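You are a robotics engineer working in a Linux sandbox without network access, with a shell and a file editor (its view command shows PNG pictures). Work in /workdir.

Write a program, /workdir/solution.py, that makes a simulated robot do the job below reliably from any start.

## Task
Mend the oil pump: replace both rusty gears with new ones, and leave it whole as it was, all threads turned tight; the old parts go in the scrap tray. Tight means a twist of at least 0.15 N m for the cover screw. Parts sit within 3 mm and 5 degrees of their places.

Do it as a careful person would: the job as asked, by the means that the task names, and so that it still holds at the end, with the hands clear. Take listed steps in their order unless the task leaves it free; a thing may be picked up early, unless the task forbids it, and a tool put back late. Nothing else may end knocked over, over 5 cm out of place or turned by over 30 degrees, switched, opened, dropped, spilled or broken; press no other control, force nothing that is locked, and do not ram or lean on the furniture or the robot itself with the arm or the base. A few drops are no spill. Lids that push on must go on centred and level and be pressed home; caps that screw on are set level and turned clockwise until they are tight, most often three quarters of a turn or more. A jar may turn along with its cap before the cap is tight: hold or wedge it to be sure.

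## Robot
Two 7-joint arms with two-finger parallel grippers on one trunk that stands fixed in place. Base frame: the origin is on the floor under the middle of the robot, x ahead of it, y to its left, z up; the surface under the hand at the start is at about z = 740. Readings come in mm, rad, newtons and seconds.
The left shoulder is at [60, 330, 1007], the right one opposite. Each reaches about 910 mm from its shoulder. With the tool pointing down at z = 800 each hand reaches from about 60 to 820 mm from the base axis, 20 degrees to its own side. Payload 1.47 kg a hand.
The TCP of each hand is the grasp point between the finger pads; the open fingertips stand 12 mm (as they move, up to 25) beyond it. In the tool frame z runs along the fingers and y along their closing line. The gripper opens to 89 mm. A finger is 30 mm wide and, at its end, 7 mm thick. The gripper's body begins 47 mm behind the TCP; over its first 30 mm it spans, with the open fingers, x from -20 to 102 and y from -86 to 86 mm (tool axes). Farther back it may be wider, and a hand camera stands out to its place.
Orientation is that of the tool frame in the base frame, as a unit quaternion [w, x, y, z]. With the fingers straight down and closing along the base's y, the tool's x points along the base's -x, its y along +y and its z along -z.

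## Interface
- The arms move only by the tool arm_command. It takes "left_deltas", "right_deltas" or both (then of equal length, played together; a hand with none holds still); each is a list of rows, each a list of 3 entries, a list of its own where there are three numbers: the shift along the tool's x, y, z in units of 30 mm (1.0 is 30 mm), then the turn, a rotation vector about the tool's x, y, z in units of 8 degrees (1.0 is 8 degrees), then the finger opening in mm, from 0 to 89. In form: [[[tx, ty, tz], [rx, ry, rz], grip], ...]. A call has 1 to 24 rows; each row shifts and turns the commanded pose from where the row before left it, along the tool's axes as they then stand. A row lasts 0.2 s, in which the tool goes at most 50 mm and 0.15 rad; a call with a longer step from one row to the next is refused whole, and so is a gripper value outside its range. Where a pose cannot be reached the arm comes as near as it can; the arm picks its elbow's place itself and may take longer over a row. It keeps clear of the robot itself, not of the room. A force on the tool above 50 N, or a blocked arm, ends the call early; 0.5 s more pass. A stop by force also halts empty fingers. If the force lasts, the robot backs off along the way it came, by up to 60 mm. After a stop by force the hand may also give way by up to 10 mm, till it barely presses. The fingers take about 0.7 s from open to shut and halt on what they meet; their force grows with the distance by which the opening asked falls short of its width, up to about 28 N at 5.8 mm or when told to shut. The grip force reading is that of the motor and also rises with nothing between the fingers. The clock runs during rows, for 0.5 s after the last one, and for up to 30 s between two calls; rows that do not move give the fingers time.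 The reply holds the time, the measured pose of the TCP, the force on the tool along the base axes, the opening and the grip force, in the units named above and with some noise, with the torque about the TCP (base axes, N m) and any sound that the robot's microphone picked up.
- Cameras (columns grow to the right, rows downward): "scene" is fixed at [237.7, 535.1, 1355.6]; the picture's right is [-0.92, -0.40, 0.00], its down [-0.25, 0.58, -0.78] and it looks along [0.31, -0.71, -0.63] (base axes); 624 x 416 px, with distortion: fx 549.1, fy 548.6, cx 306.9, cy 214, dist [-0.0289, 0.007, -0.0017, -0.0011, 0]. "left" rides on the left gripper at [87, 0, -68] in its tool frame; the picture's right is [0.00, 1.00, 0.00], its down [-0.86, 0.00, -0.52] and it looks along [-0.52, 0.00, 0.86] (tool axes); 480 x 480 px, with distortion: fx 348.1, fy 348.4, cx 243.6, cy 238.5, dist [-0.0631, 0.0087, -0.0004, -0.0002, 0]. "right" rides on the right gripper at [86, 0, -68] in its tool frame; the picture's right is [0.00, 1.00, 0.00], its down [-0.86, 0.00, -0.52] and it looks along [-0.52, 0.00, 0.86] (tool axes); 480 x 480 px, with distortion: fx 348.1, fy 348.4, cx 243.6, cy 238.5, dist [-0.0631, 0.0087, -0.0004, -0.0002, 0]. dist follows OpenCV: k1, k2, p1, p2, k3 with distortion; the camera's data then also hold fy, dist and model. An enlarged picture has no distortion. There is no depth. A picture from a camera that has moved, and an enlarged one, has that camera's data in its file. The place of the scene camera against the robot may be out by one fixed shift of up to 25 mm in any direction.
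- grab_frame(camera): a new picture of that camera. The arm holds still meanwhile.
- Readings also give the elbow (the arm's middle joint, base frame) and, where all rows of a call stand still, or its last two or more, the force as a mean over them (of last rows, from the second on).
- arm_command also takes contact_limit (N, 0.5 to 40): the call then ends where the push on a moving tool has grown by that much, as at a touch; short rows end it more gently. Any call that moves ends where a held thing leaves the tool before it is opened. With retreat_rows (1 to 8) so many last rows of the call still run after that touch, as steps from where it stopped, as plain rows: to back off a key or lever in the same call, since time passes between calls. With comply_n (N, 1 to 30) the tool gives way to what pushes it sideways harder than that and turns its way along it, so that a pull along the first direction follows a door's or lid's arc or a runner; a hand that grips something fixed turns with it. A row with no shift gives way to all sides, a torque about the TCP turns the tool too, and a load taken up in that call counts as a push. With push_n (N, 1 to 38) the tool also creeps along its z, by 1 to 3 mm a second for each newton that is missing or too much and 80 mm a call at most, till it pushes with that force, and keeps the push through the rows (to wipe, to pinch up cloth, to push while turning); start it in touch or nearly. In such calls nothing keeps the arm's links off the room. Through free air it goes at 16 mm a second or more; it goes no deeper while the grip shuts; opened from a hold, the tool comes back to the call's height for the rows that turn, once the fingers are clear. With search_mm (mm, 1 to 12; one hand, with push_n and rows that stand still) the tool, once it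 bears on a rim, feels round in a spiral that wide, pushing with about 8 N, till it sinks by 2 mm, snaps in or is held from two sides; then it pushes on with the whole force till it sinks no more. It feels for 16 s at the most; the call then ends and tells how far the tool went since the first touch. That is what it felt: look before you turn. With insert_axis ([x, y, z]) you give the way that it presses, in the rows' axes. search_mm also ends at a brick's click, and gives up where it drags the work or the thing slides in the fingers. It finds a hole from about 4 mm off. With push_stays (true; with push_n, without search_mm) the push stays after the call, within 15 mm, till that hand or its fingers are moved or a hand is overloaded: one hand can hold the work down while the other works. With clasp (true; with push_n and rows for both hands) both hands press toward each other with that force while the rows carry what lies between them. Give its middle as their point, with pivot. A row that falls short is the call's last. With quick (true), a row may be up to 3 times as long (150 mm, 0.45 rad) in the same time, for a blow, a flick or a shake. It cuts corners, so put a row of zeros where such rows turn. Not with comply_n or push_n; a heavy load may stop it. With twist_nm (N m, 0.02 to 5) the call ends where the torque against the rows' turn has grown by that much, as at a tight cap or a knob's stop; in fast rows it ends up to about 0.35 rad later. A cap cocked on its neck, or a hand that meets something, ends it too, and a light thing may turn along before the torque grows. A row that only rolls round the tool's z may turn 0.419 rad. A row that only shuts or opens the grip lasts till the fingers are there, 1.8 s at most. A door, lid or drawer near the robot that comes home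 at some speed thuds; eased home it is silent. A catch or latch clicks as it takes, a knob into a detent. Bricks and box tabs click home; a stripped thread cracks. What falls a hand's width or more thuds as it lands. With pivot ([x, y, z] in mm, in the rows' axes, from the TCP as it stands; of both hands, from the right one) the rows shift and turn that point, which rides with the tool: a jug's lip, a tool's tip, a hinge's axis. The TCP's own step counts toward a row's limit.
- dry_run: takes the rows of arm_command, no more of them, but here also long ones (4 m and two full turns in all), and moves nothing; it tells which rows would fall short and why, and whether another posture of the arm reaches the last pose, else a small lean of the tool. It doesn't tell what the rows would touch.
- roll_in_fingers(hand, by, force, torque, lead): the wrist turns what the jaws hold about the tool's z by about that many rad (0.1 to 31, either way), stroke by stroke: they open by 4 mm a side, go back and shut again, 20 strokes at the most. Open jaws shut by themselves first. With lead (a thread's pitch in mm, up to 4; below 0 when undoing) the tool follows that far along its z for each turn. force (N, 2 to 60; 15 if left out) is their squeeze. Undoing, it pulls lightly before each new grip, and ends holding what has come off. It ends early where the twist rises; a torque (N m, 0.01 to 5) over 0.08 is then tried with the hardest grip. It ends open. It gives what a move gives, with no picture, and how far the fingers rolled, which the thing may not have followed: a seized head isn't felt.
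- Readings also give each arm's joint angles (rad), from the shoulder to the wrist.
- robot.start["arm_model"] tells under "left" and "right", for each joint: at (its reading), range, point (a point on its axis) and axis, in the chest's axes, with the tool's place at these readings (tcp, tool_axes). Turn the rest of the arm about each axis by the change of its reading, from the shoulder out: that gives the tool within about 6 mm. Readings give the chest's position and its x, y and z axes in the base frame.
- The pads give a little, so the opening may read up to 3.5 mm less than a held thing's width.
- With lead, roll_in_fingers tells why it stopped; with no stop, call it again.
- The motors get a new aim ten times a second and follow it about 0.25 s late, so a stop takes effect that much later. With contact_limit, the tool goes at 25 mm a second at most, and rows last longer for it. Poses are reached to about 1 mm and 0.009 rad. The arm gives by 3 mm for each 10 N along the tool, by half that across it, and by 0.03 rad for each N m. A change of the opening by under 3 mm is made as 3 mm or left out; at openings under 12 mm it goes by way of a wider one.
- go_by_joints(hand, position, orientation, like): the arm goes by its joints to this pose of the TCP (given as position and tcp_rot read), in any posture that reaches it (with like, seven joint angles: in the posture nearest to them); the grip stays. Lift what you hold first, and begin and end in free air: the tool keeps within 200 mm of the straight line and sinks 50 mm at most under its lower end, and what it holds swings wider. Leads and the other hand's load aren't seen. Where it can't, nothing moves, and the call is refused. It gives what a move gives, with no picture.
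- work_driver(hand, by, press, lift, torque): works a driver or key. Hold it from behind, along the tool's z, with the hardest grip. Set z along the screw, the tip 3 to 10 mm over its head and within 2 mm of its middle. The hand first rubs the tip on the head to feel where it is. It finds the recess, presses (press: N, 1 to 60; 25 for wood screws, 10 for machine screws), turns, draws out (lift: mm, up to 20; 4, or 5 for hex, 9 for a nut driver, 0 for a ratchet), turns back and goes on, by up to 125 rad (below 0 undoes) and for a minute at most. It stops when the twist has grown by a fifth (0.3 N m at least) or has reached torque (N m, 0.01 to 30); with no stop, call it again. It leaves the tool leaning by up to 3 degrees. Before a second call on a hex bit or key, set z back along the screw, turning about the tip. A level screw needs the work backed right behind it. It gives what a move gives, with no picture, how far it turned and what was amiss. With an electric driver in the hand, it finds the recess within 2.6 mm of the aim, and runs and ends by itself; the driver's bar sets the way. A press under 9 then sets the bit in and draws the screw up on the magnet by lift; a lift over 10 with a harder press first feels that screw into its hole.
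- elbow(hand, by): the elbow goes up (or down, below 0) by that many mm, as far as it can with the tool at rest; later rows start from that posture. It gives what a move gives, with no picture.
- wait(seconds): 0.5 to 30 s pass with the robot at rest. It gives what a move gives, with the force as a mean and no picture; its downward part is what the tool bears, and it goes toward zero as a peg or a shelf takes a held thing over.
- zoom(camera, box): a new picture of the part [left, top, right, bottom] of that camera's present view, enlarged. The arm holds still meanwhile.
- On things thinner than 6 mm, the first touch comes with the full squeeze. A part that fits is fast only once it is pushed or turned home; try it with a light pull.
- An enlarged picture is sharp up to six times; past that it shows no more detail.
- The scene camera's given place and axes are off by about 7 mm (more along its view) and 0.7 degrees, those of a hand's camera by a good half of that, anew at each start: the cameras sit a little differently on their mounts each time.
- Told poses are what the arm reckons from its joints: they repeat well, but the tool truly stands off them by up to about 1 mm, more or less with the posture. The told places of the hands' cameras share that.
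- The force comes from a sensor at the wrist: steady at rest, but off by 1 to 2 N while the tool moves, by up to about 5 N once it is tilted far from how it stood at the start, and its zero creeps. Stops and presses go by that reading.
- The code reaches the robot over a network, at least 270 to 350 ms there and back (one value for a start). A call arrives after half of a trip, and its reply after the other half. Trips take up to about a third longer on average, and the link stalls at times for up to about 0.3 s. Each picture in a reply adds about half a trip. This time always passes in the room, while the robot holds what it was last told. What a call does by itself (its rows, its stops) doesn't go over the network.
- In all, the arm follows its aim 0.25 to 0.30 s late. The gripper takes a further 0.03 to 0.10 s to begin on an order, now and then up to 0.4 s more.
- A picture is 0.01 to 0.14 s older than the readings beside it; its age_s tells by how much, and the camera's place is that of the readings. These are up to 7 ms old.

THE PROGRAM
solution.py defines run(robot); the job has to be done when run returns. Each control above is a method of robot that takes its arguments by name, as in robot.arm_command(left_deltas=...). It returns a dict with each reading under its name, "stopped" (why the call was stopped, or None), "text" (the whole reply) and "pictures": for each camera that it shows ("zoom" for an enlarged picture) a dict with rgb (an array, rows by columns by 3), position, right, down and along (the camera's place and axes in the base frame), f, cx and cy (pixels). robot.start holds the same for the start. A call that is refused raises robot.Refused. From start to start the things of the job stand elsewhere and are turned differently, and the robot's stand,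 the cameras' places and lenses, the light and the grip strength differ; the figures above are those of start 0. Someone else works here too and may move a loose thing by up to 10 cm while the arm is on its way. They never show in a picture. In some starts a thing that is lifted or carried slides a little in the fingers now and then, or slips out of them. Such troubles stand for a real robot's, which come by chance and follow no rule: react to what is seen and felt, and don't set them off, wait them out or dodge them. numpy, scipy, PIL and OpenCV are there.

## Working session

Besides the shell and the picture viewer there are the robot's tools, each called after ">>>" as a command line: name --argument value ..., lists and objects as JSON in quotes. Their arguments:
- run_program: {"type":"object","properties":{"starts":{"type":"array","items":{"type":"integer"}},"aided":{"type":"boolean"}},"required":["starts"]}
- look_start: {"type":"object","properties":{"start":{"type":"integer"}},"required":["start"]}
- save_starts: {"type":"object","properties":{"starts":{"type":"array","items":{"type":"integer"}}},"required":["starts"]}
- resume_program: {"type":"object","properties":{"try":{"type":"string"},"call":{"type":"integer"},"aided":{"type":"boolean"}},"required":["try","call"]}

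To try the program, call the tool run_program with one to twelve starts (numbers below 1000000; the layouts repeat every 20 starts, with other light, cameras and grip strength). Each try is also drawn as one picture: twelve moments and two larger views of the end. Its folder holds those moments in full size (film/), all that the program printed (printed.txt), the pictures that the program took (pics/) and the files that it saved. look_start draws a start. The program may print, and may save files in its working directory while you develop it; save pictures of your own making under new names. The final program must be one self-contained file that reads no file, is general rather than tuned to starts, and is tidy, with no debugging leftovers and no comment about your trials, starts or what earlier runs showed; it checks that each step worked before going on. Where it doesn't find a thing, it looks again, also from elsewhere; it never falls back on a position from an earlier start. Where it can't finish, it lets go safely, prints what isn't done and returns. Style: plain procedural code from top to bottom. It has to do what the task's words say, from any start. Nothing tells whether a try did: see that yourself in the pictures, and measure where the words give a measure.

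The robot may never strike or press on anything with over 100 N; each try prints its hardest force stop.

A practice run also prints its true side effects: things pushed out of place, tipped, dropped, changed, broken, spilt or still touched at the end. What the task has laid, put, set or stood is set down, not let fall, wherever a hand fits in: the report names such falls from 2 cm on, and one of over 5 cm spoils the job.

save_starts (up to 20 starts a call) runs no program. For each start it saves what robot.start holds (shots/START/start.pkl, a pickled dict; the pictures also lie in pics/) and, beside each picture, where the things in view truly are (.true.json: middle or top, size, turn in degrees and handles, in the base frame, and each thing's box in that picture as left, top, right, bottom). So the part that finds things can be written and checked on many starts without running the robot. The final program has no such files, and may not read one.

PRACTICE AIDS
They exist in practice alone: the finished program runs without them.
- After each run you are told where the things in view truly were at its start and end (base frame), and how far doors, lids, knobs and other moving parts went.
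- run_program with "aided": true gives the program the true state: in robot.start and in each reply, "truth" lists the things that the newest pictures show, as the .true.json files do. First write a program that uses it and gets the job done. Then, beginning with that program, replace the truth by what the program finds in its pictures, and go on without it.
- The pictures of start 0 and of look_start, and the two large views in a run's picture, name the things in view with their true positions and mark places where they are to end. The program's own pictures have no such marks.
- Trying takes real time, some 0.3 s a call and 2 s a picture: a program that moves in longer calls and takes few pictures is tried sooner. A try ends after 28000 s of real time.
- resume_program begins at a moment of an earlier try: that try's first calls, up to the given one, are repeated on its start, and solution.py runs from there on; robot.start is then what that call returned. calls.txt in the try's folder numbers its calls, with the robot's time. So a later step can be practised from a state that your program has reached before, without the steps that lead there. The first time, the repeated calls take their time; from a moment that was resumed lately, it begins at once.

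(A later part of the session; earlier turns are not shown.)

```bash
cd /workdir && cat src/a_geometry.py src/b_seeing.py src/c_models.py
```

```text
import functools
import itertools

import cv2
import numpy as np
from scipy import ndimage
from scipy.optimize import least_squares
from scipy.spatial import ConvexHull
from scipy.spatial.transform import Rotation

TABLE = 740.0
UP = np.array([0.0, 0.0, 1.0])


# ---------------------------------------------------------------- geometry

def turn(axis, degrees):
    """Rotation matrix about 'x', 'y' or 'z'."""
    return Rotation.from_euler(axis, degrees, degrees=True).as_matrix()


def spin(vector):
    """Rotation matrix of a rotation vector in degrees."""
    return Rotation.from_rotvec(vector, degrees=True).as_matrix()


def spin_of(matrix):
    return Rotation.from_matrix(matrix).as_rotvec(degrees=True)


def wrap(angle, period=360.0):
    return (angle + period / 2) % period - period / 2


def heading(vector):
    return np.degrees(np.arctan2(vector[1], vector[0]))


def length(vector):
    return float(np.linalg.norm(vector))


def at_height(point, z):
    return np.array([point[0], point[1], z], float)


def flat_pose(x, y, z, yaw):
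    """A pose is a pair of position and rotation matrix."""
    return np.array([x, y, z], float), turn('z', yaw)


def placed(pose, points):
    return np.asarray(points, float) @ pose[1].T + pose[0]


def local(pose, points):
    return (np.asarray(points, float) - pose[0]) @ pose[1]


def compose(a, b):
    return placed(a, b[0]), a[1] @ b[1]


def relative(a, b):
    return local(a, b[0]), a[1].T @ b[1]


def inverse(pose):
    return -pose[0] @ pose[1], pose[1].T


def raised(pose, height):
    return pose[0] + UP * height, pose[1]


def tilt_of(pose):
    return np.degrees(np.arccos(np.clip(pose[1][2, 2], -1, 1)))


def yaw_of(pose):
    return heading(pose[1][:, 0])


# ---------------------------------------------------------------- shapes

def circle(radius, x=0.0, y=0.0, corners=24):
    angles = np.arange(corners) * 2 * np.pi / corners
    return np.c_[x + radius * np.cos(angles), y + radius * np.sin(angles)]


def mirrored(*quarter):
    return np.array([(x * i, y * j) for x, y in quarter for i in (1, -1) for j in (1, -1)], float)


def box(xs, ys, zs):
    return np.array([(x, y, z) for x in xs for y in ys for z in zs], float)


def prism(outline, low, high):
    return np.vstack([np.c_[outline, np.full(len(outline), z)] for z in (low, high)])


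def lathe(*rings, x=0.0):
    """A round solid from its (radius, height) rings."""
    return np.vstack([np.c_[circle(radius, x), np.full(24, z)] for radius, z in rings])


def bore(radius, x, z):
    """A flat lens that stands for the rim of a hole."""
    return np.vstack([lathe((radius, z + 0.05), x=x), [x, 0, z + 0.6], [x, 0, z - 0.6]])


def shape(solids, spacing, above=-np.inf):
    """Convex solids, with their face planes and with sample points along their edges."""
    planes, samples = [], []
    for corners in solids:
        hull = ConvexHull(corners)
        planes.append(np.unique(hull.equations.round(5), axis=0))
        for face, others in enumerate(hull.neighbors):
            for k, other in enumerate(others):
                first, second = hull.equations[face, :3], hull.equations[other, :3]
                if other < face or first @ second > 0.9999:
                    continue
                a, b = corners[np.delete(hull.simplices[face], k)]
                count = int(np.ceil(length(b - a) / spacing))
                points = [a + (b - a) * (i + 0.5) / count for i in range(count)]
                samples += [[point, (b - a) / count, first, second] for point in points if point[2] > above]
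    points, steps, first, second = np.array(samples).transpose(1, 0, 2)
    return dict(solids=solids, planes=planes, points=points, steps=steps, first=first, second=second)


def corners_of(body, pose):
    return placed(pose, np.vstack(body['solids']))


def distances(body, pose, points):
    """From each point to the body; too small rather than too large, and below zero inside."""
    points = local(pose, points)
    return np.min([(points @ planes[:, :3].T + planes[:, 3]).max(1) for planes in body['planes']], axis=0)


def gap(one, other):
    """The distance between two pairs of body and pose."""
    return min(distances(*a, placed(b[1], b[0]['points'])).min() for a, b in ((one, other), (other, one)))


def seen_edges(body, pose, eye):
    """Indices of the edge samples that show from the eye, as outline or as a sharp crease."""
    eye = local(pose, eye)
    rays = eye - body['points']
    first, second = (body['first'] * rays).sum(1) > 0, (body['second'] * rays).sum(1) > 0
    sharp = (body['first'] * body['second']).sum(1) < 0.75
    index = np.flatnonzero((first != second) | (first & second & sharp))
    starts = body['points'][index]
    clear = np.ones(len(index), bool)
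    for planes in body['planes']:
        near, far = starts @ planes[:, :3].T + planes[:, 3] + 0.02, planes[:, :3] @ eye + planes[:, 3]
        crossing = near / np.where(near == far, 1e-9, near - far)
        enters = np.where(far < near, crossing, 0).max(1).clip(0)
        leaves = np.where(far >= near, crossing, 1).min(1)
        clear &= enters >= leaves
    return index[clear]


# ---------------------------------------------------------------- pictures and edge fitting

EDGE_CONTRAST = 0.035


def corrected(picture, correction):
    """The picture with its camera shifted (mm) and turned (degrees) in the camera's own axes."""
    return dict(picture, camera=compose(picture['camera'], (correction[:3], spin(correction[3:]))))


def to_pixels(picture, points):
    inside = local(picture['camera'], points)
    x, y = np.moveaxis(inside[..., :2] / np.maximum(inside[..., 2:], 1), -1, 0).clip(-1.5, 1.5)
    k1, k2, p1, p2 = picture['dist'][:4]
    square = x * x + y * y
    radial = 1 + k1 * square + k2 * square ** 2
    return np.stack([x * radial + 2 * p1 * x * y + p2 * (square + 2 * x * x),
                     y * radial + 2 * p2 * x * y + p1 * (square + 2 * y * y)], -1) * picture['focal'] + picture['centre']


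def sample(image, pixels, border=cv2.BORDER_CONSTANT):
    return cv2.remap(image, pixels.astype(np.float32), None, cv2.INTER_LINEAR, borderMode=border)


def ground(centre, half, step):
    """A level square of points about the centre, indexed by x and y."""
    offsets = np.arange(-round(half / step), round(half / step) + 1) * step
    return np.stack(np.meshgrid(offsets, offsets, [0.0], indexing='ij'), -1)[:, :, 0] + centre


def edge_field(picture, grid, step):
    """Edge directions of the picture laid on a level grid, as doubled angles of length 0 to 1."""
    pixels = to_pixels(picture, grid)
    coarseness = length(pixels[len(grid) // 2 + 1, len(grid) // 2] - pixels[len(grid) // 2, len(grid) // 2])
    image = sample(cv2.GaussianBlur(picture['image'], (0, 0), max(0.5, 0.45 * coarseness)), pixels, cv2.BORDER_REPLICATE)
    along, across = np.gradient(image, axis=(0, 1))
    field = np.dstack([(along ** 2 - across ** 2).sum(2), (2 * along * across).sum(2)]) / 3
    field /= np.linalg.norm(field, axis=2, keepdims=True) + EDGE_CONTRAST ** 2
    field *= sample(picture['open'], pixels)[..., None]
    return cv2.GaussianBlur(field.astype(np.float32), (0, 0), 0.7)


def search(body, poses, pictures, reach, step):
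    """Slides each pose level by up to reach; gives (match, pose) at the best place of each, best first."""
    middle = placed(poses[0], (body['points'].max(0) + body['points'].min(0)) / 2)
    size = int(0.62 * length(np.ptp(body['points'], axis=0)) / step) + 2
    span = int(reach / step)
    grid = ground(middle, (size + span) * step, step)
    fields = [edge_field(picture, grid, step) for picture in pictures]
    results = []
    for pose in poses:
        total, weight = 0, 0
        for picture, field in zip(pictures, fields):
            eye = picture['camera'][0]
            index = seen_edges(body, pose, eye)
            ends = [placed(pose, body['points'][index] + side * body['steps'][index]) - eye for side in (-0.5, 0.5)]
            a, b = [(eye + end * (middle[2] - eye[2]) / end[:, 2:] - middle)[:, :2] / step for end in ends]
            dx, dy = (b - a).T
            sizes = np.hypot(dx, dy) + 1e-6
            cells = np.round((a + b) / 2).astype(int).clip(-size, size) + size
            pattern = np.zeros((2 * size + 1, 2 * size + 1, 2), np.float32)
            np.add.at(pattern, tuple(cells.T), np.c_[dy * dy - dx * dx, -2 * dx * dy] / sizes[:, None])
            total = total + cv2.matchTemplate(field, pattern, cv2.TM_CCORR)
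            weight += sizes.sum()
        best = np.array(np.unravel_index(total.argmax(), total.shape))
        results.append((total.max() / weight, (pose[0] + np.r_[(best - span) * step, 0], pose[1])))
    return sorted(results, key=lambda result: -result[0])


def trace_edges(body, pose, picture, reach):
    """Looks across each visible edge, up to reach mm to both sides, for its place in the picture."""
    index = seen_edges(body, pose, picture['camera'][0])
    points = body['points'][index]
    pixels = to_pixels(picture, placed(pose, points))
    along = to_pixels(picture, placed(pose, points + body['steps'][index])) - pixels
    sizes = np.linalg.norm(along, axis=1) + 1e-6
    normals = along[:, ::-1] * [1, -1] / sizes[:, None]
    scale = picture['focal'][0] / length(placed(pose, points.mean(0)) - picture['camera'][0])
    width = max(reach * scale, 1.5)
    offsets = np.arange(-np.ceil(width) - 2, np.ceil(width) + 2.1, 0.5)
    lines = pixels[:, None] + offsets[:, None] * normals[:, None]
    colours = sum(sample(picture['image'], lines + side * along[:, None], cv2.BORDER_REPLICATE) for side in (-0.33, 0, 0.33)) / 3
    contrast = np.sqrt((ndimage.gaussian_filter1d(colours, 1.6, axis=1, order=1, mode='nearest') ** 2).mean(2)) * 4
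    peaks = contrast[:, 1:-1] * (contrast[:, 1:-1] >= contrast[:, :-2]) * (contrast[:, 1:-1] > contrast[:, 2:])
    best = (np.sqrt(peaks) * np.exp(-(offsets[1:-1] / width) ** 2)).argmax(1) + 1
    before, top, after = (contrast[np.arange(len(best)), best + i] for i in (-1, 0, 1))
    shifts = offsets[best] + 0.5 * ((after - before) / (2 * (2 * top - before - after) + 1e-9)).clip(-0.5, 0.5)
    shown = sample(picture['open'], pixels[:, None])[:, 0] * sizes / scale
    strength = top ** 2 / (top ** 2 + EDGE_CONTRAST ** 2) * (abs(shifts) < width)
    return dict(points=points, pixels=pixels + shifts[:, None] * normals, normals=normals / scale,
                weights=shown * strength, shown=shown, misses=shifts / scale, grain=max(0.25, 0.6 / scale))


def fit(body, arrange, spreads, reaches, numbers=None):
    """Finds the numbers for which arrange(numbers), a pose and its pictures, puts the body's edges on those seen.

    Gives the numbers and the share of the edges that were met."""
    spreads = np.array(spreads, float)
    numbers = np.zeros(len(spreads)) if numbers is None else numbers
    for reach in reaches:
        pose, pictures = arrange(numbers)
        traces = [trace_edges(body, pose, picture, reach) for picture in pictures]

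        def misses(trial):
            pose, pictures = arrange(trial)
            parts = [0.5 * trial / spreads]
            for picture, trace in zip(pictures, traces):
                miss = ((to_pixels(picture, placed(pose, trace['points'])) - trace['pixels']) * trace['normals']).sum(1)
                soft = max(trace['grain'], 0.35 * reach)
                parts.append(np.sign(miss) * soft * np.sqrt(trace['weights'] * np.log1p((miss / soft) ** 2)))
            return np.concatenate(parts)

        numbers = least_squares(misses, numbers, x_scale=spreads, max_nfev=6).x
    pose, pictures = arrange(numbers)
    traces = [trace_edges(body, pose, picture, reaches[-1]) for picture in pictures]
    met = sum(trace['weights'] @ np.exp(-0.5 * (trace['misses'] / trace['grain'] / 1.5) ** 2) for trace in traces)
    return numbers, met / (sum(trace['shown'].sum() for trace in traces) + 1)


def nudged(pose, numbers):
    """The pose shifted by x, y and turned about z, and with six numbers also raised and leaned."""
    x, y, yaw, z, lean_x, lean_y = np.r_[numbers, 0, 0, 0, 0][:6]
    return pose[0] + [x, y, z], spin([lean_x, lean_y, yaw]) @ pose[1]


def settle(body, pose, pictures, reaches, spreads=(5, 5, 8)):
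    numbers, share = fit(body, lambda numbers: (nudged(pose, numbers), pictures), spreads, reaches)
    return share, nudged(pose, numbers)


def camera_error(body, pose, pictures):
    """From views of one fixed body with the hand rolled differently: (share, camera correction, body's pose)."""
    def arrange(numbers):
        return nudged(pose, numbers[:3]), [corrected(picture, numbers[3:]) for picture in pictures]

    spreads = np.array([5, 5, 3, 5, 5, 8, 0.5, 0.5, 0.5])
    corners = body['points'][::15]
    targets = []
    for picture in pictures:
        rough = search(body, [nudged(pose, [0, 0, yaw]) for yaw in (0, -3, 3)], [picture], 30, 1.5)[0][1]
        targets.append(to_pixels(picture, placed(settle(body, rough, [picture], [5, 3, 2, 1], (5, 5, 3, 8, 1, 1))[1], corners)))

    def misses(numbers):
        pose, views = arrange(numbers)
        pixels = [to_pixels(view, placed(pose, corners)) for view in views]
        return np.r_[0.2 * (np.array(pixels) - targets).ravel(), numbers / spreads]

    numbers = least_squares(misses, np.zeros(9), x_scale=spreads, loss='soft_l1', f_scale=0.5).x
    numbers, share = fit(body, arrange, spreads, [2.5, 1.5, 1, 0.7], numbers)
    return share, numbers[3:], arrange(numbers)[0]


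# ---------------------------------------------------------------- the things of the job (mm)

SCREW_SPAN, SEAT_SPAN, PITCH = 44.5, 15.0, 1.25
HOUSING_TOP, PLATE_TOP, COVER_TOP = 56.0, 62.0, 78.0
HEAD_TOP, SOCKET_DEPTH, THREAD_LENGTH = 86.6, 5.6, 7.5
GEAR_SEAT, KEY_DEPTH = 48.0, 5.5
OUTLINE = mirrored((26, 26.8), (33, 25), (53.5, 7), (55.1, 0))
BASE = [prism(mirrored((80, 55)), 0, 10), prism(circle(10, 0, 34.5), -39.5, 39.5)[:, [0, 2, 1]]]
BASE += [prism(circle(4.9, x, y, 6), 10, 16.5) for x, y in mirrored((69, 44))]
SIDES = (-1, 1)


def boss(z):
    return np.vstack([prism(mirrored((23.6, 6.2), (21, 9.2)), z, z + 11.5), prism(mirrored((21, 6.4)), z, z + 15)])


PUMP_COVERED = shape(BASE + [prism(OUTLINE, 10, COVER_TOP), prism(mirrored((21, 6.4)), COVER_TOP, 93)], 3)
PUMP_SHUT = shape(PUMP_COVERED['solids'] + [prism(circle(6.4, side * SCREW_SPAN), COVER_TOP, 86) for side in SIDES], 3)
PUMP_PLATED = shape(BASE + [prism(OUTLINE, 10, PLATE_TOP)] + [bore(5.2, side * SCREW_SPAN, PLATE_TOP) for side in SIDES]
                    + [lathe((6, PLATE_TOP), (6, 71), (5, 72), x=side * SEAT_SPAN) for side in SIDES], 3)
PUMP_OPEN = shape(BASE + [prism(OUTLINE, 10, HOUSING_TOP)] + [bore(radius, side * x, HOUSING_TOP) for side in SIDES
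                                                              for radius, x in ((4.2, SCREW_SPAN), (19.6, SEAT_SPAN))], 3)
PLATE = shape([prism(OUTLINE, 0, 6)] + [bore(radius, side * x, 6) for side in SIDES
                                        for radius, x in ((5.2, SCREW_SPAN), (7, SEAT_SPAN))], 3)
COVER = shape([prism(OUTLINE, 0, 16), boss(16)], 3)
HEAD = shape([lathe((6.58, -8), (6.58, -0.45), (6.15, 0)), bore(3.75, 0, 0)], 1.5)

TOOTH = np.vstack([prism(np.array([(r, side * half) for r, half in rim for side in SIDES]), low, high) for rim, low, high in (
    (((10.5, 1.2), (14.5, 1.3), (17.9, 0.45)), -12.2, 7), (((10.5, 1.1), (14.5, 1.15), (17.35, 0.25)), -13.5, 8.5))])
GEAR_SOLIDS = [TOOTH @ turn('z', 36 * k).T for k in range(10)]
GEAR_SOLIDS += [lathe((11, -13.5), (11, 8.5)), lathe((5, -24.5), (6, -23.5), (6, 23.5), (5, 24.5))]
GEAR, GEAR_SEATED = shape(GEAR_SOLIDS, 2.5), shape(GEAR_SOLIDS, 2, above=7.5)
TEETH = shape([prism(circle(18.3, corners=12), -13.5, 8.5)], 4)
GEAR_RESTS = (0, 44, 90, 125, 180)

KEY_HANDLE = np.vstack([prism(mirrored((8, 3.05), (3.5, 8)), -27.2, 27.2), prism(mirrored((4, 3)), -31.9, 31.9)])
KEY_SHAFT = np.vstack([prism(circle(3.43, corners=6), 1.2, 70), prism(circle(2.2, corners=6), 0, 70)])
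KEY = shape([KEY_HANDLE[:, ::-1] + [0, 0, 76.3], KEY_SHAFT], 2)
KEY_BLOCK = shape([prism(mirrored((30, 30)), 0, 39.5)], 3)
GEAR_BLOCK = shape([prism(mirrored((55, 50)), 0, 30)], 4)
TRAY = shape([box((-60, 60), (-55, 55), (0, 4))] + [box((side * 56, side * 60), (-55, 55), (0, 30)) for side in SIDES]
             + [box((-60, 60), (side * 51, side * 55), (0, 30)) for side in SIDES], 4)
LEAFLET = shape([(sheet - [0, 0, 66]) @ turn('y', 30).T + [0, 0, 57] for sheet in (
    box((0, 1), (-85, 335), (0, 141)), box((-0.1, 0), (-68.5, 68.5), (19, 113)), box((-0.1, 0), (76, 229), (8, 141)))], 6)


BODIES = {'cover': COVER, 'plate': PLATE, 'gear': GEAR, 'key': KEY, 'key block': KEY_BLOCK, 'tray': TRAY}
BULKS = {kind: shape(solids, 10) for kind, solids in {
    'pump': BASE + [prism(OUTLINE, 10, HOUSING_TOP)],
    'cover': COVER['solids'] + [prism(circle(6.5, side * SCREW_SPAN, corners=8), -16, 33) for side in SIDES],
    'plate': PLATE['solids'][:1],
    'gear': TEETH['solids'] + [prism(circle(6.2, corners=8), -24.5, 24.5)],
    'key': KEY['solids'], 'key block': KEY_BLOCK['solids'], 'gear block': GEAR_BLOCK['solids'], 'tray': TRAY['solids'],
    'leaflet': [np.array([(x, y, z) for x, z in ((-35, 0), (118, 266), (162, 0)) for y in (-87, 337)], float)]}.items()}


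def fingertip(opening):
    """How far the fingers reach beyond the TCP."""
    return np.interp(opening, (0, 25, 40, 55, 70, 89), (24.8, 25.4, 24.2, 22.2, 18.7, 12.4))


def hand_solids(opening):
    """The gripper in its tool frame: fingertips, fingers and knuckles, then body, camera and wrist."""
    tip = fingertip(opening)
    solids = []
    for side in SIDES:
        inner = side * opening / 2
        solids += [box((-15, 15), (inner, inner + side * 7), (tip - 8, tip)),
                   box((-15, 15), (inner, inner + side * 14), (tip - 40, tip - 8)),
                   box((-19, 19), (inner + side * 3, inner + side * 40), (-47, tip - 38))]
    return solids + [box((-22, 104), (-45, 45), (-100, -47)), box((-22, 40), (-86, 86), (-100, -47)),
                     box((-78, 60), (-55, 55), (-200, -110)), prism(circle(75, corners=8), -310, -205)]


@functools.cache
def hand_bulk(opening):
    return shape(hand_solids(opening), 12)
```

```bash
cd /workdir && cat src/d_finding.py src/e_motion.py
```

```text
# ---------------------------------------------------------------- finding things in pictures

def without(picture, solids, margin=0):
    """The picture with the parts that these solids cover left out."""
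    shown = picture['open'].copy()
    for corners in solids:
        outline = cv2.convexHull(to_pixels(picture, corners).round().astype(np.int32))
        cv2.fillConvexPoly(shown, outline, 0)
        cv2.polylines(shown, [outline], True, 0, 2 * margin + 1)
    return dict(picture, open=shown)


def tints(picture):
    """Log ratios of red to green and of green to blue, counted from the bench's own colour."""
    image = np.log(cv2.GaussianBlur(picture['image'], (0, 0), 1) + 0.02)
    ratios = image[..., :2] - image[..., 1:]
    light = image[..., 1] * picture['open'] - 9 * (1 - picture['open'])
    return ratios - np.median(ratios[light > np.percentile(light, 60)], axis=0)


def colour_cue(low, high):
    return lambda picture: ((tints(picture) > low) & (tints(picture) < high)).all(2).astype(np.float32)


def metal_cue(picture):
    """How crowded with crisp edges the picture is."""
    grey = cv2.GaussianBlur(picture['image'].mean(2), (0, 0), 0.6)
    crisp = abs(grey - cv2.GaussianBlur(grey, (0, 0), 1.5)) / np.median(grey[picture['open'] > 0])
    return (crisp / 0.06).clip(0, 1) ** 2


def likely_places(pictures, cue, grid, radius, count):
    """The points of a level grid where most views show the cue, strongest first."""
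    radius /= length(grid[1, 0] - grid[0, 0])
    total, views = 0, 0
    for picture in pictures:
        pixels = to_pixels(picture, grid)
        shown = sample(picture['open'], pixels)
        total, views = total + shown * sample(cue(picture), pixels), views + shown
    score = ndimage.gaussian_filter(total, radius / 2) / (ndimage.gaussian_filter(views, radius / 2) + 0.5)
    peaks = np.argwhere((score == ndimage.maximum_filter(score, int(3 * radius))) & (score > 0.03))
    return [grid[i, j] for i, j in sorted(peaks, key=lambda peak: -score[tuple(peak)])[:count]]


def match(body, poses, pictures, reach, step, spreads=(5, 5, 8, 1.5)):
    """Share of edges met and pose, for the best of these poses once slid and fitted."""
    rough = search(body, poses, pictures, reach, step)[0][1]
    return settle(body, rough, pictures, step * np.array([2.5, 1.5, 0.9, 0.5]), spreads)


def showing(pictures, point):
    pixels = [to_pixels(picture, np.array([[point]])) for picture in pictures]
    return [picture for picture, pixel in zip(pictures, pixels) if sample(picture['open'], pixel)[0, 0] > 0.5]


BLUE = colour_cue((-0.5, -0.6), (-0.06, -0.15))
RED = colour_cue((0.3, -0.4), (1.5, 0.1))
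WOOD = colour_cue((0.07, 0.05), (0.3, 0.4))
LOOKS = {
    'pump': (PUMP_SHUT, BLUE, 10, 70, range(-180, 0, 10)),
    'tray': (TRAY, RED, 10, 55, range(-180, 0, 6)),
    'gear block': (GEAR_BLOCK, WOOD, 30, 50, range(-180, 0, 6)),
    'key block': (KEY_BLOCK, WOOD, 35, 28, range(-135, -45, 9)),
    'leaflet': (LEAFLET, BLUE, 57, 45, range(-36, 37, 4))}


def discover(name, pictures, middle):
    """Tries a thing's shape wherever the pictures show its colour round the middle; gives the best share and pose."""
    body, cue, height, radius, yaws = LOOKS[name]
    best = 0, None
    for point in likely_places(pictures, cue, ground(at_height(middle, TABLE + height), 420, 4), radius, 5):
        views = showing(pictures, point)
        for reach in (45, 10) if views else ():
            share, pose = match(body, [flat_pose(*point[:2], TABLE, yaw) for yaw in yaws], views, reach, 2.5)
            point = pose[0]
            best = max(best, (share, pose), key=lambda found: found[0])
    return best


def resting_gear(point, tilt, yaw, roll=18):
    """A gear that rests at this point with its long stub tilted from the vertical."""
    rotation = turn('z', yaw) @ turn('y', tilt) @ turn('z', roll)
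    return point - UP * (np.vstack(GEAR_SOLIDS) @ rotation[2]).min(), rotation


def match_gear(pictures, point, reach):
    """Tries all the ways in which a gear can rest near the point."""
    found = []
    for tilt, roll in [(tilt, 18) for tilt in GEAR_RESTS] + [(90, 0)]:
        yaws = range(0, 360, 10) if tilt % 180 else range(0, 36, 6)
        found.append(match(GEAR, [resting_gear(point, tilt, yaw, roll) for yaw in yaws], pictures, reach, 0.8, (3, 3, 6, 1.5, 2, 2)))
    return max(found, key=lambda result: result[0])


# ---------------------------------------------------------------- the robot

SHOULDERS = {'left': np.array([60.0, 330.0, 1007.0]), 'right': np.array([60.0, -330.0, 1007.0])}
OUTWARD = {'left': 1, 'right': -1}
HANDS = tuple(SHOULDERS)
DOWN = np.diag([-1.0, 1.0, -1.0])

state = {}    # the robot, its latest reply, the hand in use and what that hand holds
things = {}   # name: pose, for all that is known and not in the hand
fitted = {}   # name: pose in the pump's frame, for the parts that sit in the pump


class Mishap(Exception):
    """A step did not come out as it should; the message says what was seen or felt."""


def kind_of(name):
    return 'gear' if name.startswith(('old gear', 'new gear')) else name


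def call(control, **arguments):
    reply = getattr(state['robot'], control)(**arguments)
    if 'time_s' in reply:
        state.update(reply=reply, at_rest=control == 'wait')
    return reply


def reading(name, hand=None):
    return np.array(state['reply'][f"{hand or state['hand']}_{name}"], float)


def tool(hand=None):
    return reading('position', hand), Rotation.from_quat(np.roll(reading('tcp_rot', hand), -1)).as_matrix()


def come_to_rest():
    if not state['at_rest']:
        call('wait', seconds=0.5)


def hand_pose(position, yaw, pitch=0):
    """A tool that points down; a pitch above zero lifts the side with the camera."""
    return np.array(position, float), turn('z', yaw) @ turn('y', pitch) @ DOWN


def rolled_pose(hand, position, roll):
    """The same with the yaw counted from the arm's own direction."""
    return hand_pose(position, heading(position - SHOULDERS[hand]) + roll)


def arm_state(hand, pose):
    """The reach that the arm has to spare at this pose, and the wrist's roll, which cannot pass 0 or 360."""
    x, y, z = local(pose, SHOULDERS[hand]) + [0, 0, 247]
    return 638 - np.hypot(np.hypot(x, y) - 76, z), heading([x, y]) % 360


def wrist_bend(hand, pose):
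    """About how far the tool is bent from the forearm; at zero the wrist flips over and loses much of its reach."""
    x, y, z = local(pose, SHOULDERS[hand]) + [0, 0, 247]
    span = np.hypot(np.hypot(x, y) - 76, z)
    inner = np.arccos(np.clip((351 ** 2 + span ** 2 - 298 ** 2) / (2 * 351 * span), -1, 1))
    return 77 + np.degrees(np.arcsin(z / span) - inner)


def within_reach(hand, pose, spare=4):
    """The pose, drawn level toward the shoulder as far as needed."""
    inward = at_height(SHOULDERS[hand] - pose[0], 0)
    for _ in range(6):
        pose = pose[0] + max(0, spare - arm_state(hand, pose)[0]) * inward / length(inward), pose[1]
    return pose


def reaching(point, hands=HANDS):
    """The hands that can work straight down on this point."""
    return [hand for hand in hands if arm_state(hand, hand_pose(at_height(point, TABLE + 150), 0))[0] > 4]


def stance(pose, roll):
    """Six numbers that a move can blend: the position, the yaw as the wrist counts it, and the lean."""
    quaternion = Rotation.from_matrix(pose[1] @ DOWN).as_quat()
    yaw = 2 * heading([quaternion[3], quaternion[2]])
    about = heading(pose[0] - SHOULDERS[state['hand']]) + roll
    return np.r_[pose[0], about + wrap(yaw - about), spin_of(turn('z', -yaw) @ pose[1] @ DOWN)[:2]]


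def stances(goal):
    """The stance of the hand in use, now and at the goal."""
    roll = 180 + OUTWARD[state['hand']] * np.degrees(reading('joint angles')[6])
    return stance(tool(), roll), stance(goal, arm_state(state['hand'], goal)[1])


def line(start, end, step=40):
    """The poses of the rows from one stance to another."""
    change = end - start
    count = max(1, int(np.ceil(max(length(change[:3]) / step, (abs(change[3]) + length(change[4:])) / 8.2))))
    blends = [start + change * (i + 1) / count for i in range(count)]
    return [(blend[:3], turn('z', blend[3]) @ spin([*blend[4:], 0]) @ DOWN) for blend in blends]


def row(shift=(0, 0, 0), rotation=(0, 0, 0), opening=None):
    return [[float(mm) / 30 for mm in shift], [float(degrees) / 8 for degrees in rotation],
            float(state['opening'] if opening is None else opening)]


def rows_through(poses):
    steps = [relative(a, b) for a, b in zip([tool()] + poses, poses)]
    return [row(shift, spin_of(rotation)) for shift, rotation in steps]


def play(rows, **limits):
    """Runs rows on the hand in use; gives the reason if they were stopped."""
    for first in range(0, len(rows), 24):
        stopped = call('arm_command', **{state['hand'] + '_deltas': rows[first:first + 24]}, **limits)['stopped']
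        if state['held'] and (reading('width') < state['width'] - 6 or 'left the tool' in (stopped or '')):
            name, state['held'] = state['held'], None
            things[name] = compose(tool(), state['hold'])
            state['astray'].add(name)
            raise Mishap(f'the {name} has left the fingers')
        if stopped:
            return stopped
    return None


def move(goal, step=40, **limits):
    """Goes straight to the goal; gives the reason if it was stopped."""
    start, end = stances(goal)
    end[3] = start[3] + wrap(end[3] - start[3])
    return play(rows_through(line(start, end, step)), **limits)


def set_opening(opening):
    state['opening'] = opening
    play([row()])


def moving_bulks(pose, opening):
    bulks = [(hand_bulk(int(opening)), pose)]
    return bulks + [(BULKS[kind_of(state['held'])], compose(pose, state['hold']))] if state['held'] else bulks


def room(bulks, ignore=()):
    """The least distance from these bodies to the known things."""
    return min([gap(bulk, (BULKS[kind_of(name)], pose)) for bulk in bulks for name, pose in things.items()
                if name not in ignore], default=np.inf)


def lowest(bulks):
    return min(corners_of(*bulk)[:, 2].min() for bulk in bulks)


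def raise_elbow():
    """Rolling the wrist lets the elbow drift aside, which brings the shoulder near its limit."""
    if abs(reading('joint angles')[2]) > 0.5:
        call('elbow', hand=state['hand'], by=250)


def travel(goal, opening=None):
    """Goes up, over and down to the goal at the lowest clear height; empty fingers take the opening on the way."""
    hand = state['hand']
    raise_elbow()
    start, end = stances(goal)
    widths = [state['width']] if state['held'] else {state['opening'], opening or state['opening']}
    for height in np.arange(min(start[2], end[2]), 1120, 12):
        corners = [start] + [np.r_[ends[:2], max(ends[2], height), ends[3:]] for ends in (start, end)] + [end]
        rise, over, fall = ([within_reach(hand, pose, 2) for pose in line(a, b)] for a, b in zip(corners, corners[1:]))
        sweep = (moving_bulks(pose, width) for pose in line(corners[1], corners[2], 25) + rise[-1:] for width in widths)
        if all(lowest(bulks) > TABLE + 12 and room(bulks) > 16 for bulks in sweep):
            break
    rise = rise + rise[-1:] if corners[1][2] > start[2] + 1 else []
    fall = over[-1:] + fall if corners[2][2] > end[2] + 1 else []
    rows = rows_through(rise + over + fall)
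    if opening is not None:
        state['opening'] = opening
        rows[len(rise):] = [[shift, rotation, float(opening)] for shift, rotation, _ in rows[len(rise):]]
    stopped = play(rows)
    shift, rotation = relative(tool(), goal)
    if stopped or length(shift) > 8 or length(spin_of(rotation)) > 4:
        state['failed'].append(goal)
        raise Mishap(f'the {hand} hand did not get to its goal ({stopped or "it fell short"})')
    raise_elbow()


def park():
    outward = OUTWARD[state['hand']]
    travel(hand_pose([280, 400 * outward, 1080], 50 * outward), 60)


def use(hand):
    """One hand works at a time while the other waits aside."""
    if hand != state['hand']:
        park()
        state.update(hand=hand, opening=60)


def ease(hand, pose, opening, ignore=()):
    """How comfortable this pose is for the hand, by room, reach and turning; None where it will not do."""
    spare, roll = arm_state(hand, pose)
    spare = min(spare, arm_state(hand, raised(pose, 55))[0])
    bulks, lean = moving_bulks(pose, opening), 180 - tilt_of(pose)
    if spare < 3 or not 20 < roll < 340 or wrist_bend(hand, pose) < 10 or lowest(bulks[:1]) < TABLE + lean / 10:
        return None
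    if any(length(pose[0][:2] - failed[0][:2]) < 15 and length(spin_of(pose[1].T @ failed[1])) < 12 for failed in state['failed']):
        return None
    free = room(bulks, ignore)
    if free < 2 - state['tries'] / 2:
        return None
    effort = abs(roll - arm_state(hand, tool(hand))[1]) / 90 + lean / 8 + 3 * (hand != state['hand'])
    return min(free, 18) + min(spare, 30) / 5 - effort


def easiest(hands, poses, opening, ignore=()):
    """The best pair of hand and pose, or None."""
    scored = [(ease(hand, pose, opening, ignore), hand, pose) for hand in hands for pose in poses]
    best = max((entry for entry in scored if entry[0] is not None), key=lambda entry: entry[0], default=None)
    return best and best[1:]


# ---------------------------------------------------------------- looking

def axes_of(data):
    return Rotation.from_matrix(np.array([data['right'], data['down'], data['along']], float).T).as_matrix()


def lens_of(data):
    return dict(focal=np.array([data['f'], data.get('fy', data['f'])]), centre=np.array([data['cx'], data['cy']]),
                dist=data.get('dist', np.zeros(5)), frame=len(data['rgb']))


def picture_from(hand, data):
    """A hand camera's picture with its corrected place, and with the fingers left out."""
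    mount = state['mounts'][hand]
    pose = reading('position', hand), axes_of(data) @ mount[1].T
    image = data['rgb'].astype(np.float32) / 160
    picture = dict(lens_of(data), image=image, tool=pose, camera=compose(pose, mount),
                   open=np.pad(np.ones(image.shape[:2], np.float32)[2:-2, 2:-2], 2))
    fingers = [placed(pose, solid) for solid in hand_solids(reading('width', hand))[:6]]
    return without(corrected(picture, state['corrections'][hand]), fingers, 2)


def look(points=None):
    """A picture by the hand in use, enlarged round the points if there are any."""
    hand = state['hand']
    come_to_rest()
    if points is None:
        return picture_from(hand, call('grab_frame', camera=hand)['pictures'][hand])
    view = dict(state['lenses'][hand], camera=compose(tool(), state['mounts'][hand]))
    pixels, frame = to_pixels(corrected(view, state['corrections'][hand]), points), view['frame']
    half = int(np.clip(np.ptp(pixels, axis=0).max() / 2 + 8, frame / 12, frame / 2))
    x, y = (int(np.clip(middle, half, frame - half)) for middle in (pixels.min(0) + pixels.max(0)) / 2)
    return picture_from(hand, call('zoom', camera=hand, box=[x - half, y - half, x + half, y + half])['pictures']['zoom'])


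def around(point, radius):
    return point + radius * np.vstack([np.eye(3), -np.eye(3)])


def apart_from(picture, names, margin=3):
    """The picture with these things left out."""
    return without(picture, [placed(things[name], solid) for name in names for solid in BULKS[kind_of(name)]['solids']], margin)
```

```bash
cd /workdir && cat src/f_handling.py
```

```text
# ---------------------------------------------------------------- keeping track of things

def pump_point(x, z):
    return placed(things['pump'], [x, 0, z])


def place_pump(pose):
    things['pump'] = pose
    things.update({name: compose(pose, seat) for name, seat in fitted.items()})


def past_load(picture):
    """The picture with what the hand holds left out."""
    if not state['held']:
        return picture
    kind, pose = kind_of(state['held']), compose(picture['tool'], state['hold'])
    return without(picture, [placed(pose, solid) for solid in BULKS[kind]['solids']], 4)


def measure_pump(picture):
    """The arm's own errors change with its posture, so the pump is measured anew before each fine move."""
    body = PUMP_COVERED if 'cover' in fitted else PUMP_PLATED if 'plate' in fitted else PUMP_OPEN
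    known = at_height(things['pump'][0], TABLE), things['pump'][1]
    share, pose = match(body, [known], [past_load(picture)], 5, 1, (3, 3, 1, 0.3))
    if share < 0.3:
        raise Mishap('the pump does not look as it should')
    place_pump(pose)


def measure_hold(*pictures):
    """Measures how the held thing sits in the fingers; it may have slid."""
    kind, hold = kind_of(state['held']), state['hold']

    def slid(numbers):
        return hold[0] + numbers[:3], spin(numbers[3:]) @ hold[1]

    def arrange(numbers):
        return compose(pictures[0]['tool'], slid(numbers)), pictures

    spreads = (2, 0.7, 5, 0.5, 2, 5 if kind == 'gear' else 1)
    near = [(0, 0), (-1.5, 0), (1.5, 0), (0, -3), (0, 3), (0, 6), (0, 9)]
    far = [(x, z) for x in range(-12, 13, 4) for z in (-4, 0, 4, 8, 12)]
    results = []
    for shifts in (near, far):
        results += [fit(BODIES[kind], arrange, spreads, (2.5, 1.5, 0.8, 0.5), np.array([x, 0, z, 0, 0, 0.0])) for x, z in shifts]
        numbers, share = max(results, key=lambda result: result[1] - length(result[0][:3]) / 200)
        if share > 0.6:
            break
    if share > 0.3:
        state['hold'] = slid(numbers)


def measure_loose(name, picture):
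    """Checks that a loose thing still is where it was seen, and measures its place exactly."""
    kind, known = kind_of(name), things[name]
    step, spreads = (0.8, (3, 3, 6, 1.5, 2, 2)) if kind == 'gear' else (1, (3, 3, 3, 1.5))
    share, pose = match(BODIES[kind], [nudged(known, [0, 0, yaw]) for yaw in (0, -4, 4)], [past_load(picture)], 7, step, spreads)
    if share < 0.45:
        state['astray'].add(name)
        raise Mishap(f'the {name} is no longer where it was')
    things[name] = nudged(known, [*(pose[0] - known[0])[:2], spin_of(pose[1] @ known[1].T)[2]])


def go_over(point, height):
    """Yields twice, with the hand over the point and its camera on two different sides."""
    hands = reaching(point) or [max(HANDS, key=lambda hand: arm_state(hand, hand_pose(point, 0))[0])]
    use(state['hand'] if state['hand'] in hands or state['held'] else hands[0])
    hand = state['hand']
    near_end = 1 if arm_state(hand, tool())[1] < 180 else -1
    for roll in (35, 110):
        pose = rolled_pose(hand, at_height(point, TABLE + height), near_end * roll)
        travel(within_reach(hand, pose, 12), None if state['held'] else 80)
        yield


def inspect_gear(name, point, reach=16):
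    """Looks closely at a point of the bench or of another level face; notes how the gear rests there, if it does."""
    others = [other for other in things if kind_of(other) == 'gear' and other not in fitted and other != name]
    pictures = [apart_from(past_load(look(around(point + 22 * UP, 24 + reach))), others) for _ in go_over(point, 132)]
    share, pose = match_gear(pictures, point, reach)
    if share > 0.45:
        things[name] = raised(pose, point[2] - corners_of(GEAR, pose)[:, 2].min())
    return share > 0.45


def match_key(pictures):
    """Notes the key if it stands in its block."""
    block = things['key block'][0]
    poses = [flat_pose(*block[:2], TABLE + KEY_DEPTH, yaw) for yaw in range(-180, 0, 8)]
    share, pose = match(KEY, poses, pictures, 8, 1.5)
    if share > 0.35:
        things['key'] = at_height(pose[0], TABLE + KEY_DEPTH), pose[1]
    return share > 0.35


def fell_on_something(name):
    """Looks for a thing that has slipped away on whatever was below it."""
    kind, last = kind_of(name), things[name]
    if length((last[0] - things['pump'][0])[:2]) > 55:
        faces = [things[other][0] + height * UP for other, height in (('tray', 4), ('gear block', 30)) if other in things]
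        return kind == 'gear' and any(length((face - last[0])[:2]) < 80 and inspect_gear(name, face, 42) for face in faces)
    pictures = [look(around(at_height(last[0], TABLE + 75), 70)) for _ in go_over(last[0], 195)]
    seat = TABLE + {'gear': GEAR_SEAT, 'plate': HOUSING_TOP, 'cover': PLATE_TOP, 'key': COVER_TOP}[kind]
    results = [match(GEAR_SEATED if kind == 'gear' else BODIES[kind],
                     [nudged((at_height(last[0], seat + rise), last[1]), [0, 0, yaw]) for yaw in range(-18, 18, 4)],
                     pictures, 14, 0.8, (3, 3, 6, 3, 3, 3)) for rise in range(0, 28, 4)]
    share, pose = max(results, key=lambda result: result[0] * (result[1][0][2] > seat - 3))
    if share < 0.45 or pose[0][2] < seat - 3:
        return False
    things[name] = pose
    if kind == 'gear' and pose[0][2] < seat + 14:
        fitted[name] = relative(things['pump'], pose)
    return True


def look_round_for(name):
    """Searches the bench round the place where a thing was last, each time from elsewhere."""
    names = [name] if name != 'key' else ['key', 'key block']
    last = things[names[-1]]
    centre = last[0] + [(0, 0, 0), (-90, 0, 0), (0, 120, 0), (0, -120, 0)][state['searches'] % 4]
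    others = [other for other in things if other not in names and other not in state['astray']]
    pictures = [apart_from(past_load(look()), others) for _ in go_over(centre, 290)]
    if kind_of(name) == 'gear':
        points = likely_places(pictures, metal_cue, ground(at_height(centre, TABLE + 22), 150, 2), 18, 3)
        return any(inspect_gear(name, at_height(point, TABLE)) for point in points)
    period = 90 if names[-1] == 'key block' else 180
    poses = [flat_pose(*centre[:2], TABLE, yaw_of(last) + yaw) for yaw in range(-period // 2, period // 2, 5)]
    share, pose = match(BODIES[names[-1]], poses, pictures, 140, 2)
    if share > 0.45:
        things[names[-1]] = at_height(pose[0], TABLE), pose[1]
    return share > 0.45 and (name != 'key' or match_key(pictures))


def seek(name):
    """Finds a thing that was moved or has slipped away; fingers that have caught it anew first put it down."""
    if not state['held'] and state['opening'] == 0 and reading('width') > 3:
        move((at_height(tool()[0], TABLE + 30), tool()[1]), 5, contact_limit=3)
        set_opening(state['release'])
    fell = things[name][0][2] > TABLE + 30 and state['searches'] % 3 == 0
    if not (fell and fell_on_something(name) or look_round_for(name)):
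        state['searches'] += 1
        raise Mishap(f'the {name} is not to be seen')
    state['astray'].discard(name)
    state['searches'] = 0


# ---------------------------------------------------------------- taking and putting

def upright_grips(name):
    """The grips by which a thing can be fitted, as groups of (opening, width, tool poses), best group first."""
    kind, pose = kind_of(name), things[name]
    if kind == 'gear':
        yaws = yaw_of(things['pump']) + np.array([0, 180]) if name in fitted else range(0, 360, 15)
        poses = [hand_pose(placed(pose, [0, 0, 36]), yaw) for yaw in yaws]
        return [(28, 12, poses)] if tilt_of(pose) < 12 else []
    if kind == 'key':
        return [(40, 16, [hand_pose(placed(pose, [0, 0, 69.5]), yaw_of(pose) + half) for half in (0, 180)])]
    height = 26 if kind == 'cover' else 23.4 + 0.6 * state['tries'] if name in fitted else 23
    return [(opening, 54, [hand_pose(placed(pose, [x, 0, height]), yaw_of(pose) + half) for x in shifts for half in (0, 180)])
            for opening, shifts in ((70, [0]), (62, [0]), (62, [-14, 14]))]


def pitches_for(hold, tilt):
    """The pitches of the tool that bring a thing held like this to that tilt."""
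    x, _, z = DOWN @ hold[1][:, 2]
    pitches = {round(wrap(side * tilt - heading([z, x])), 1) for side in SIDES}
    return [pitch for pitch in pitches if -27 < pitch < 52]


def tips_further(gear, grip, opening):
    """Whether the wrist can tip a gear from this grip to its next rest, with the hand clear of the bench."""
    hold = relative(grip, gear)
    for pitch in pitches_for(hold, max([rest for rest in GEAR_RESTS if rest < tilt_of(gear) - 15], default=0)):
        pose = hand_pose([0, 0, 0], 0, pitch)
        if lowest([(hand_bulk(opening), pose)]) - lowest([(GEAR, compose(pose, hold))]) > abs(pitch) / 10 - 0.5:
            return True
    return False


def other_grips(name):
    """Groups of grips by which a gear can be moved: the first two tip it further, the later ones are for cramped places."""
    gear = things[name]
    tilt, axis = tilt_of(gear), gear[1][:, 2]
    across = (0, 180) if 15 < tilt < 165 else range(0, 360, 20)

    def grips(opening, width, height, shifts, yaws=across, rolls=(0,), tipping=False):
        point = placed(gear, [0, 0, height])
        rotations = [spin(roll * axis) @ hand_pose(point, heading(axis) + yaw, pitch)[1]
                     for roll in rolls for yaw in yaws for pitch in range(-24, 49, 8)]
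        poses = [(point + rotation @ [shift, 0, 7 - fingertip(width)], rotation) for rotation in rotations for shift in shifts]
        poses = [grip for grip in poses if not tipping or tips_further(gear, grip, opening)]
        return opening, width, [grip for grip in poses if width > 20 or gap((hand_bulk(width), grip), (TEETH, gear)) > 1]

    yield grips(56, 35, -2.5, [0], tipping=True)
    yield grips(46, 35, -2.5, (0, -6, 6), tipping=True)
    yield grips(46, 35, -2.5, (0, -6, 6, -11, 11))
    for height in (19, -20):
        yield grips(24, 12, height, (0, -5, 5, -10, 10))
    if abs(tilt - 90) < 15:
        yield grips(60, 49, 0, (0, -5, 5, -9, 9), yaws=(-90, 90))
    if 15 < tilt < 165:
        yield grips(46, 35, -2.5, (0, -8, 8), rolls=(-15, 15, -30, 30, -45, 45))
        for height in (19, -20):
            yield grips(24, 12, height, (0, -10, 10), rolls=(-15, 15, -30, 30, -45, 45, -65, 65))


def choose_grip(name, hands, groups):
    """The hand, tool pose, opening and width from the first group that has room, or None."""
    for opening, width, poses in groups:
        choice = easiest(hands, poses, opening, (name, 'pump') if name in fitted else (name,))
        if choice:
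            return *choice, opening, width
    return None


def take(name, choice):
    """Looks again from just above, grips, and lifts while feeling for resistance."""
    if not choice:
        raise Mishap(f'no hand has room to take the {name}')
    hand, grip, opening, width = choice
    use(hand)
    planned = things[name]
    outline = corners_of(BULKS[kind_of(name)], planned)
    hover = max(30, outline[:, 2].max() + 10 - lowest(moving_bulks(grip, opening)))
    travel(raised(grip, hover), opening)
    if name in fitted:
        measure_pump(look(around(pump_point(0, HOUSING_TOP), 60)))
    else:
        measure_loose(name, look(outline))
    grip = compose(things[name], relative(planned, grip))
    if length((grip[0] - tool()[0])[:2]) > 1.5:
        move(raised(grip, hover))
        come_to_rest()
    trouble = None
    if move(grip, 5, contact_limit=4) and tool()[0][2] > grip[0][2] + 2.5:
        trouble = 'the fingers met something on the way down'
    else:
        set_opening(0)
        gripped, hold = reading('width'), relative(tool(), things[name])
        if abs(gripped - width) > 5:
            trouble = f'the fingers shut to {gripped:.0f} mm'
        elif move(raised(tool(), 36), contact_limit=10) or reading('width') < gripped - 6:
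            trouble = 'it did not come up'
            move(grip, 3, contact_limit=4)
    if trouble:
        set_opening(opening)
        move(raised(tool(), hover))
        if name not in fitted:
            state['astray'].add(name)
            state['failed'].append(grip)
        raise Mishap(f'could not take the {name}: {trouble}')
    state.update(held=name, hold=(hold[0] * [1, 0, 1], hold[1]), width=gripped, release=opening)
    del things[name]
    fitted.pop(name, None)


def holding_at(pose):
    """The tool pose that puts the held thing at this pose."""
    return compose(pose, inverse(state['hold']))


def let_go():
    name, state['held'] = state['held'], None
    things[name] = compose(tool(), state['hold'])
    set_opening(state['release'])


def standing_at(point, rotation):
    """The pose with this rotation of the tool in which the held thing rests on the point."""
    thing = point, rotation @ state['hold'][1]
    return holding_at(raised(thing, point[2] - corners_of(BODIES[kind_of(state['held'])], thing)[:, 2].min()))


def rest_on(goal):
    """Lowers the held thing until it is felt to stand, and only then lets go."""
    move(raised(goal, 9))
    touched = move(raised(goal, -6), 2.5, contact_limit=3)
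    if not touched or tool()[0][2] > goal[0][2] + 7:
        move(raised(goal, 40))
        state['failed'].append(goal)
        raise Mishap(f"the {state['held']} did not come to rest at the height of its place")
    let_go()


def outlying(points):
    """How far points lie from the middle of the bench toward its edges, off which a thing might roll."""
    return (abs(points - things['pump'][0])[..., :2] - [120, 200]).clip(0).max(-1)


def free_spots(hands):
    """A choice of bare places round the pump that the hand in use and one of these can reach."""
    spots = things['pump'][0] + box(range(-176, 100, 14), range(-238, 250, 14), [3])
    spots = np.array([spot for spot in spots if reaching(spot, hands) and reaching(spot, [state['hand']])])
    space = np.min([distances(BULKS[kind_of(name)], pose, spots) for name, pose in things.items()], axis=0)
    stretch = np.min([np.linalg.norm((spots - SHOULDERS[hand])[:, :2], axis=1) for hand in hands], axis=0)
    score = space.clip(0, 100) - 0.2 * (stretch - 600).clip(0) - 0.08 * np.linalg.norm(spots - tool()[0], axis=1)
    chosen = []
    for spot in spots[np.argsort(-score)[:150]]:
        if all(length(spot - other) > 25 for other in chosen):
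            chosen.append(spot)
    return [at_height(spot, TABLE) for spot in chosen[:24]]


def handy(pose, hands):
    """Whether the held thing, resting at this pose, could be taken upright by one of these hands or be tipped further."""
    name, state['held'] = state['held'], None
    things[name] = pose
    groups = upright_grips(name)
    choice = choose_grip(name, hands, groups) if groups else choose_grip(name, HANDS, itertools.islice(other_grips(name), 2))
    state['held'] = name
    del things[name]
    return choice is not None


def resting_goal(hands):
    """The tool pose for setting the held thing down, a gear as upright as the wrist allows."""
    spots, end_to_end = free_spots(hands), abs(state['hold'][1][1, 2]) > 0.7
    rests = GEAR_RESTS if kind_of(state['held']) == 'gear' else (0,)
    for pitches in [[0]] if end_to_end else [pitches_for(state['hold'], rest) for rest in rests]:
        goals = [standing_at(spot, hand_pose(spot, yaw, pitch)[1]) for spot in spots for yaw in range(0, 360, 30) for pitch in pitches]
        scored = [(ease(state['hand'], raised(goal, 1), state['release']), goal) for goal in goals]
        scored = [(outlying(goal[0]) / 8 - score, goal) for score, goal in scored if score is not None]
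        for _, goal in sorted(scored, key=lambda entry: entry[0])[:40]:
            if handy(compose(goal, state['hold']), hands):
                return goal
    raise Mishap(f"there is no room to set the {state['held']} down")


def set_down(hands):
    """Puts the held thing on a free spot within reach of these hands."""
    name, goal = state['held'], resting_goal(hands)
    spot = at_height(compose(goal, state['hold'])[0], TABLE)
    travel(raised(goal, 30))
    measure_hold(look(corners_of(BODIES[kind_of(name)], compose(tool(), state['hold']))))
    rest_on(standing_at(spot, goal[1]))
    if kind_of(name) != 'gear':
        things[name] = flat_pose(*things[name][0][:2], TABLE, yaw_of(things[name]))
    elif not inspect_gear(name, spot):
        state['astray'].add(name)
        raise Mishap(f'the {name} did not stay where it was put')


def empty_hand():
    if state['held'] == 'key':
        stow_key()
    elif state['held']:
        set_down([state['hand']])


def stand(name, hands):
    """Regrasps a thing until it rests upright where one of these hands can take it; gives that grip."""
    if state['held'] != name:
        empty_hand()
    for _ in range(6):
        if state['held'] != name:
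            choice = choose_grip(name, hands, upright_grips(name))
            if choice:
                return choice
            loose_gear = kind_of(name) == 'gear' and name not in fitted
            take(name, choose_grip(name, HANDS, upright_grips(name)) or loose_gear and choose_grip(name, HANDS, other_grips(name)))
        set_down(hands)
    raise Mishap(f'the {name} will not stand upright')


def fetch(name, hands):
    """Ends with the thing held upright in one of these hands."""
    askew = state['held'] == name and kind_of(name) == 'gear' and (state['width'] > 20 or state['hold'][1][2, 2] > -0.98)
    if state['held'] != name or state['hand'] not in hands or askew:
        take(name, stand(name, hands))


def roll_rows(degrees, step=24):
    """Rows that turn the tool anticlockwise, seen from above."""
    count = int(np.ceil(abs(degrees) / step))
    return [row(rotation=(0, 0, -degrees / count)) for _ in range(count)]


def wriggle_rows(depth, twist):
    """Rows that go down while twisting to and fro, which eases a part past its chamfer."""
    down = [row((0, 0, depth / 2))]
    return roll_rows(twist) + roll_rows(-2 * twist) + down + roll_rows(2 * twist) + roll_rows(-twist) + down


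def press_home(goal, slack, force, twist):
    """Lowers the tool until it bears; where the held thing has landed on a rim, wriggles it, then tries close by."""
    def lower(target):
        move(raised(target, goal[0][2] - 8 - target[0][2]), 2.5, contact_limit=force)
        return tool()[0][2] < goal[0][2] + slack

    for shift in [(0, 0), *circle(1 + 0.4 * (state['tries'] % 3), corners=6)]:
        target = nudged(raised(goal, tool()[0][2] - goal[0][2] + (4 if any(shift) else -3)), shift)
        move(target)
        if lower(target):
            return
        play([row((0, 0, 2))] + wriggle_rows(1.6, twist) + [row((0, 0, -3))])
        if lower(tool()):
            return
    move(raised(tool(), 30), 10)
    raise Mishap(f"the {state['held']} does not go in")
```

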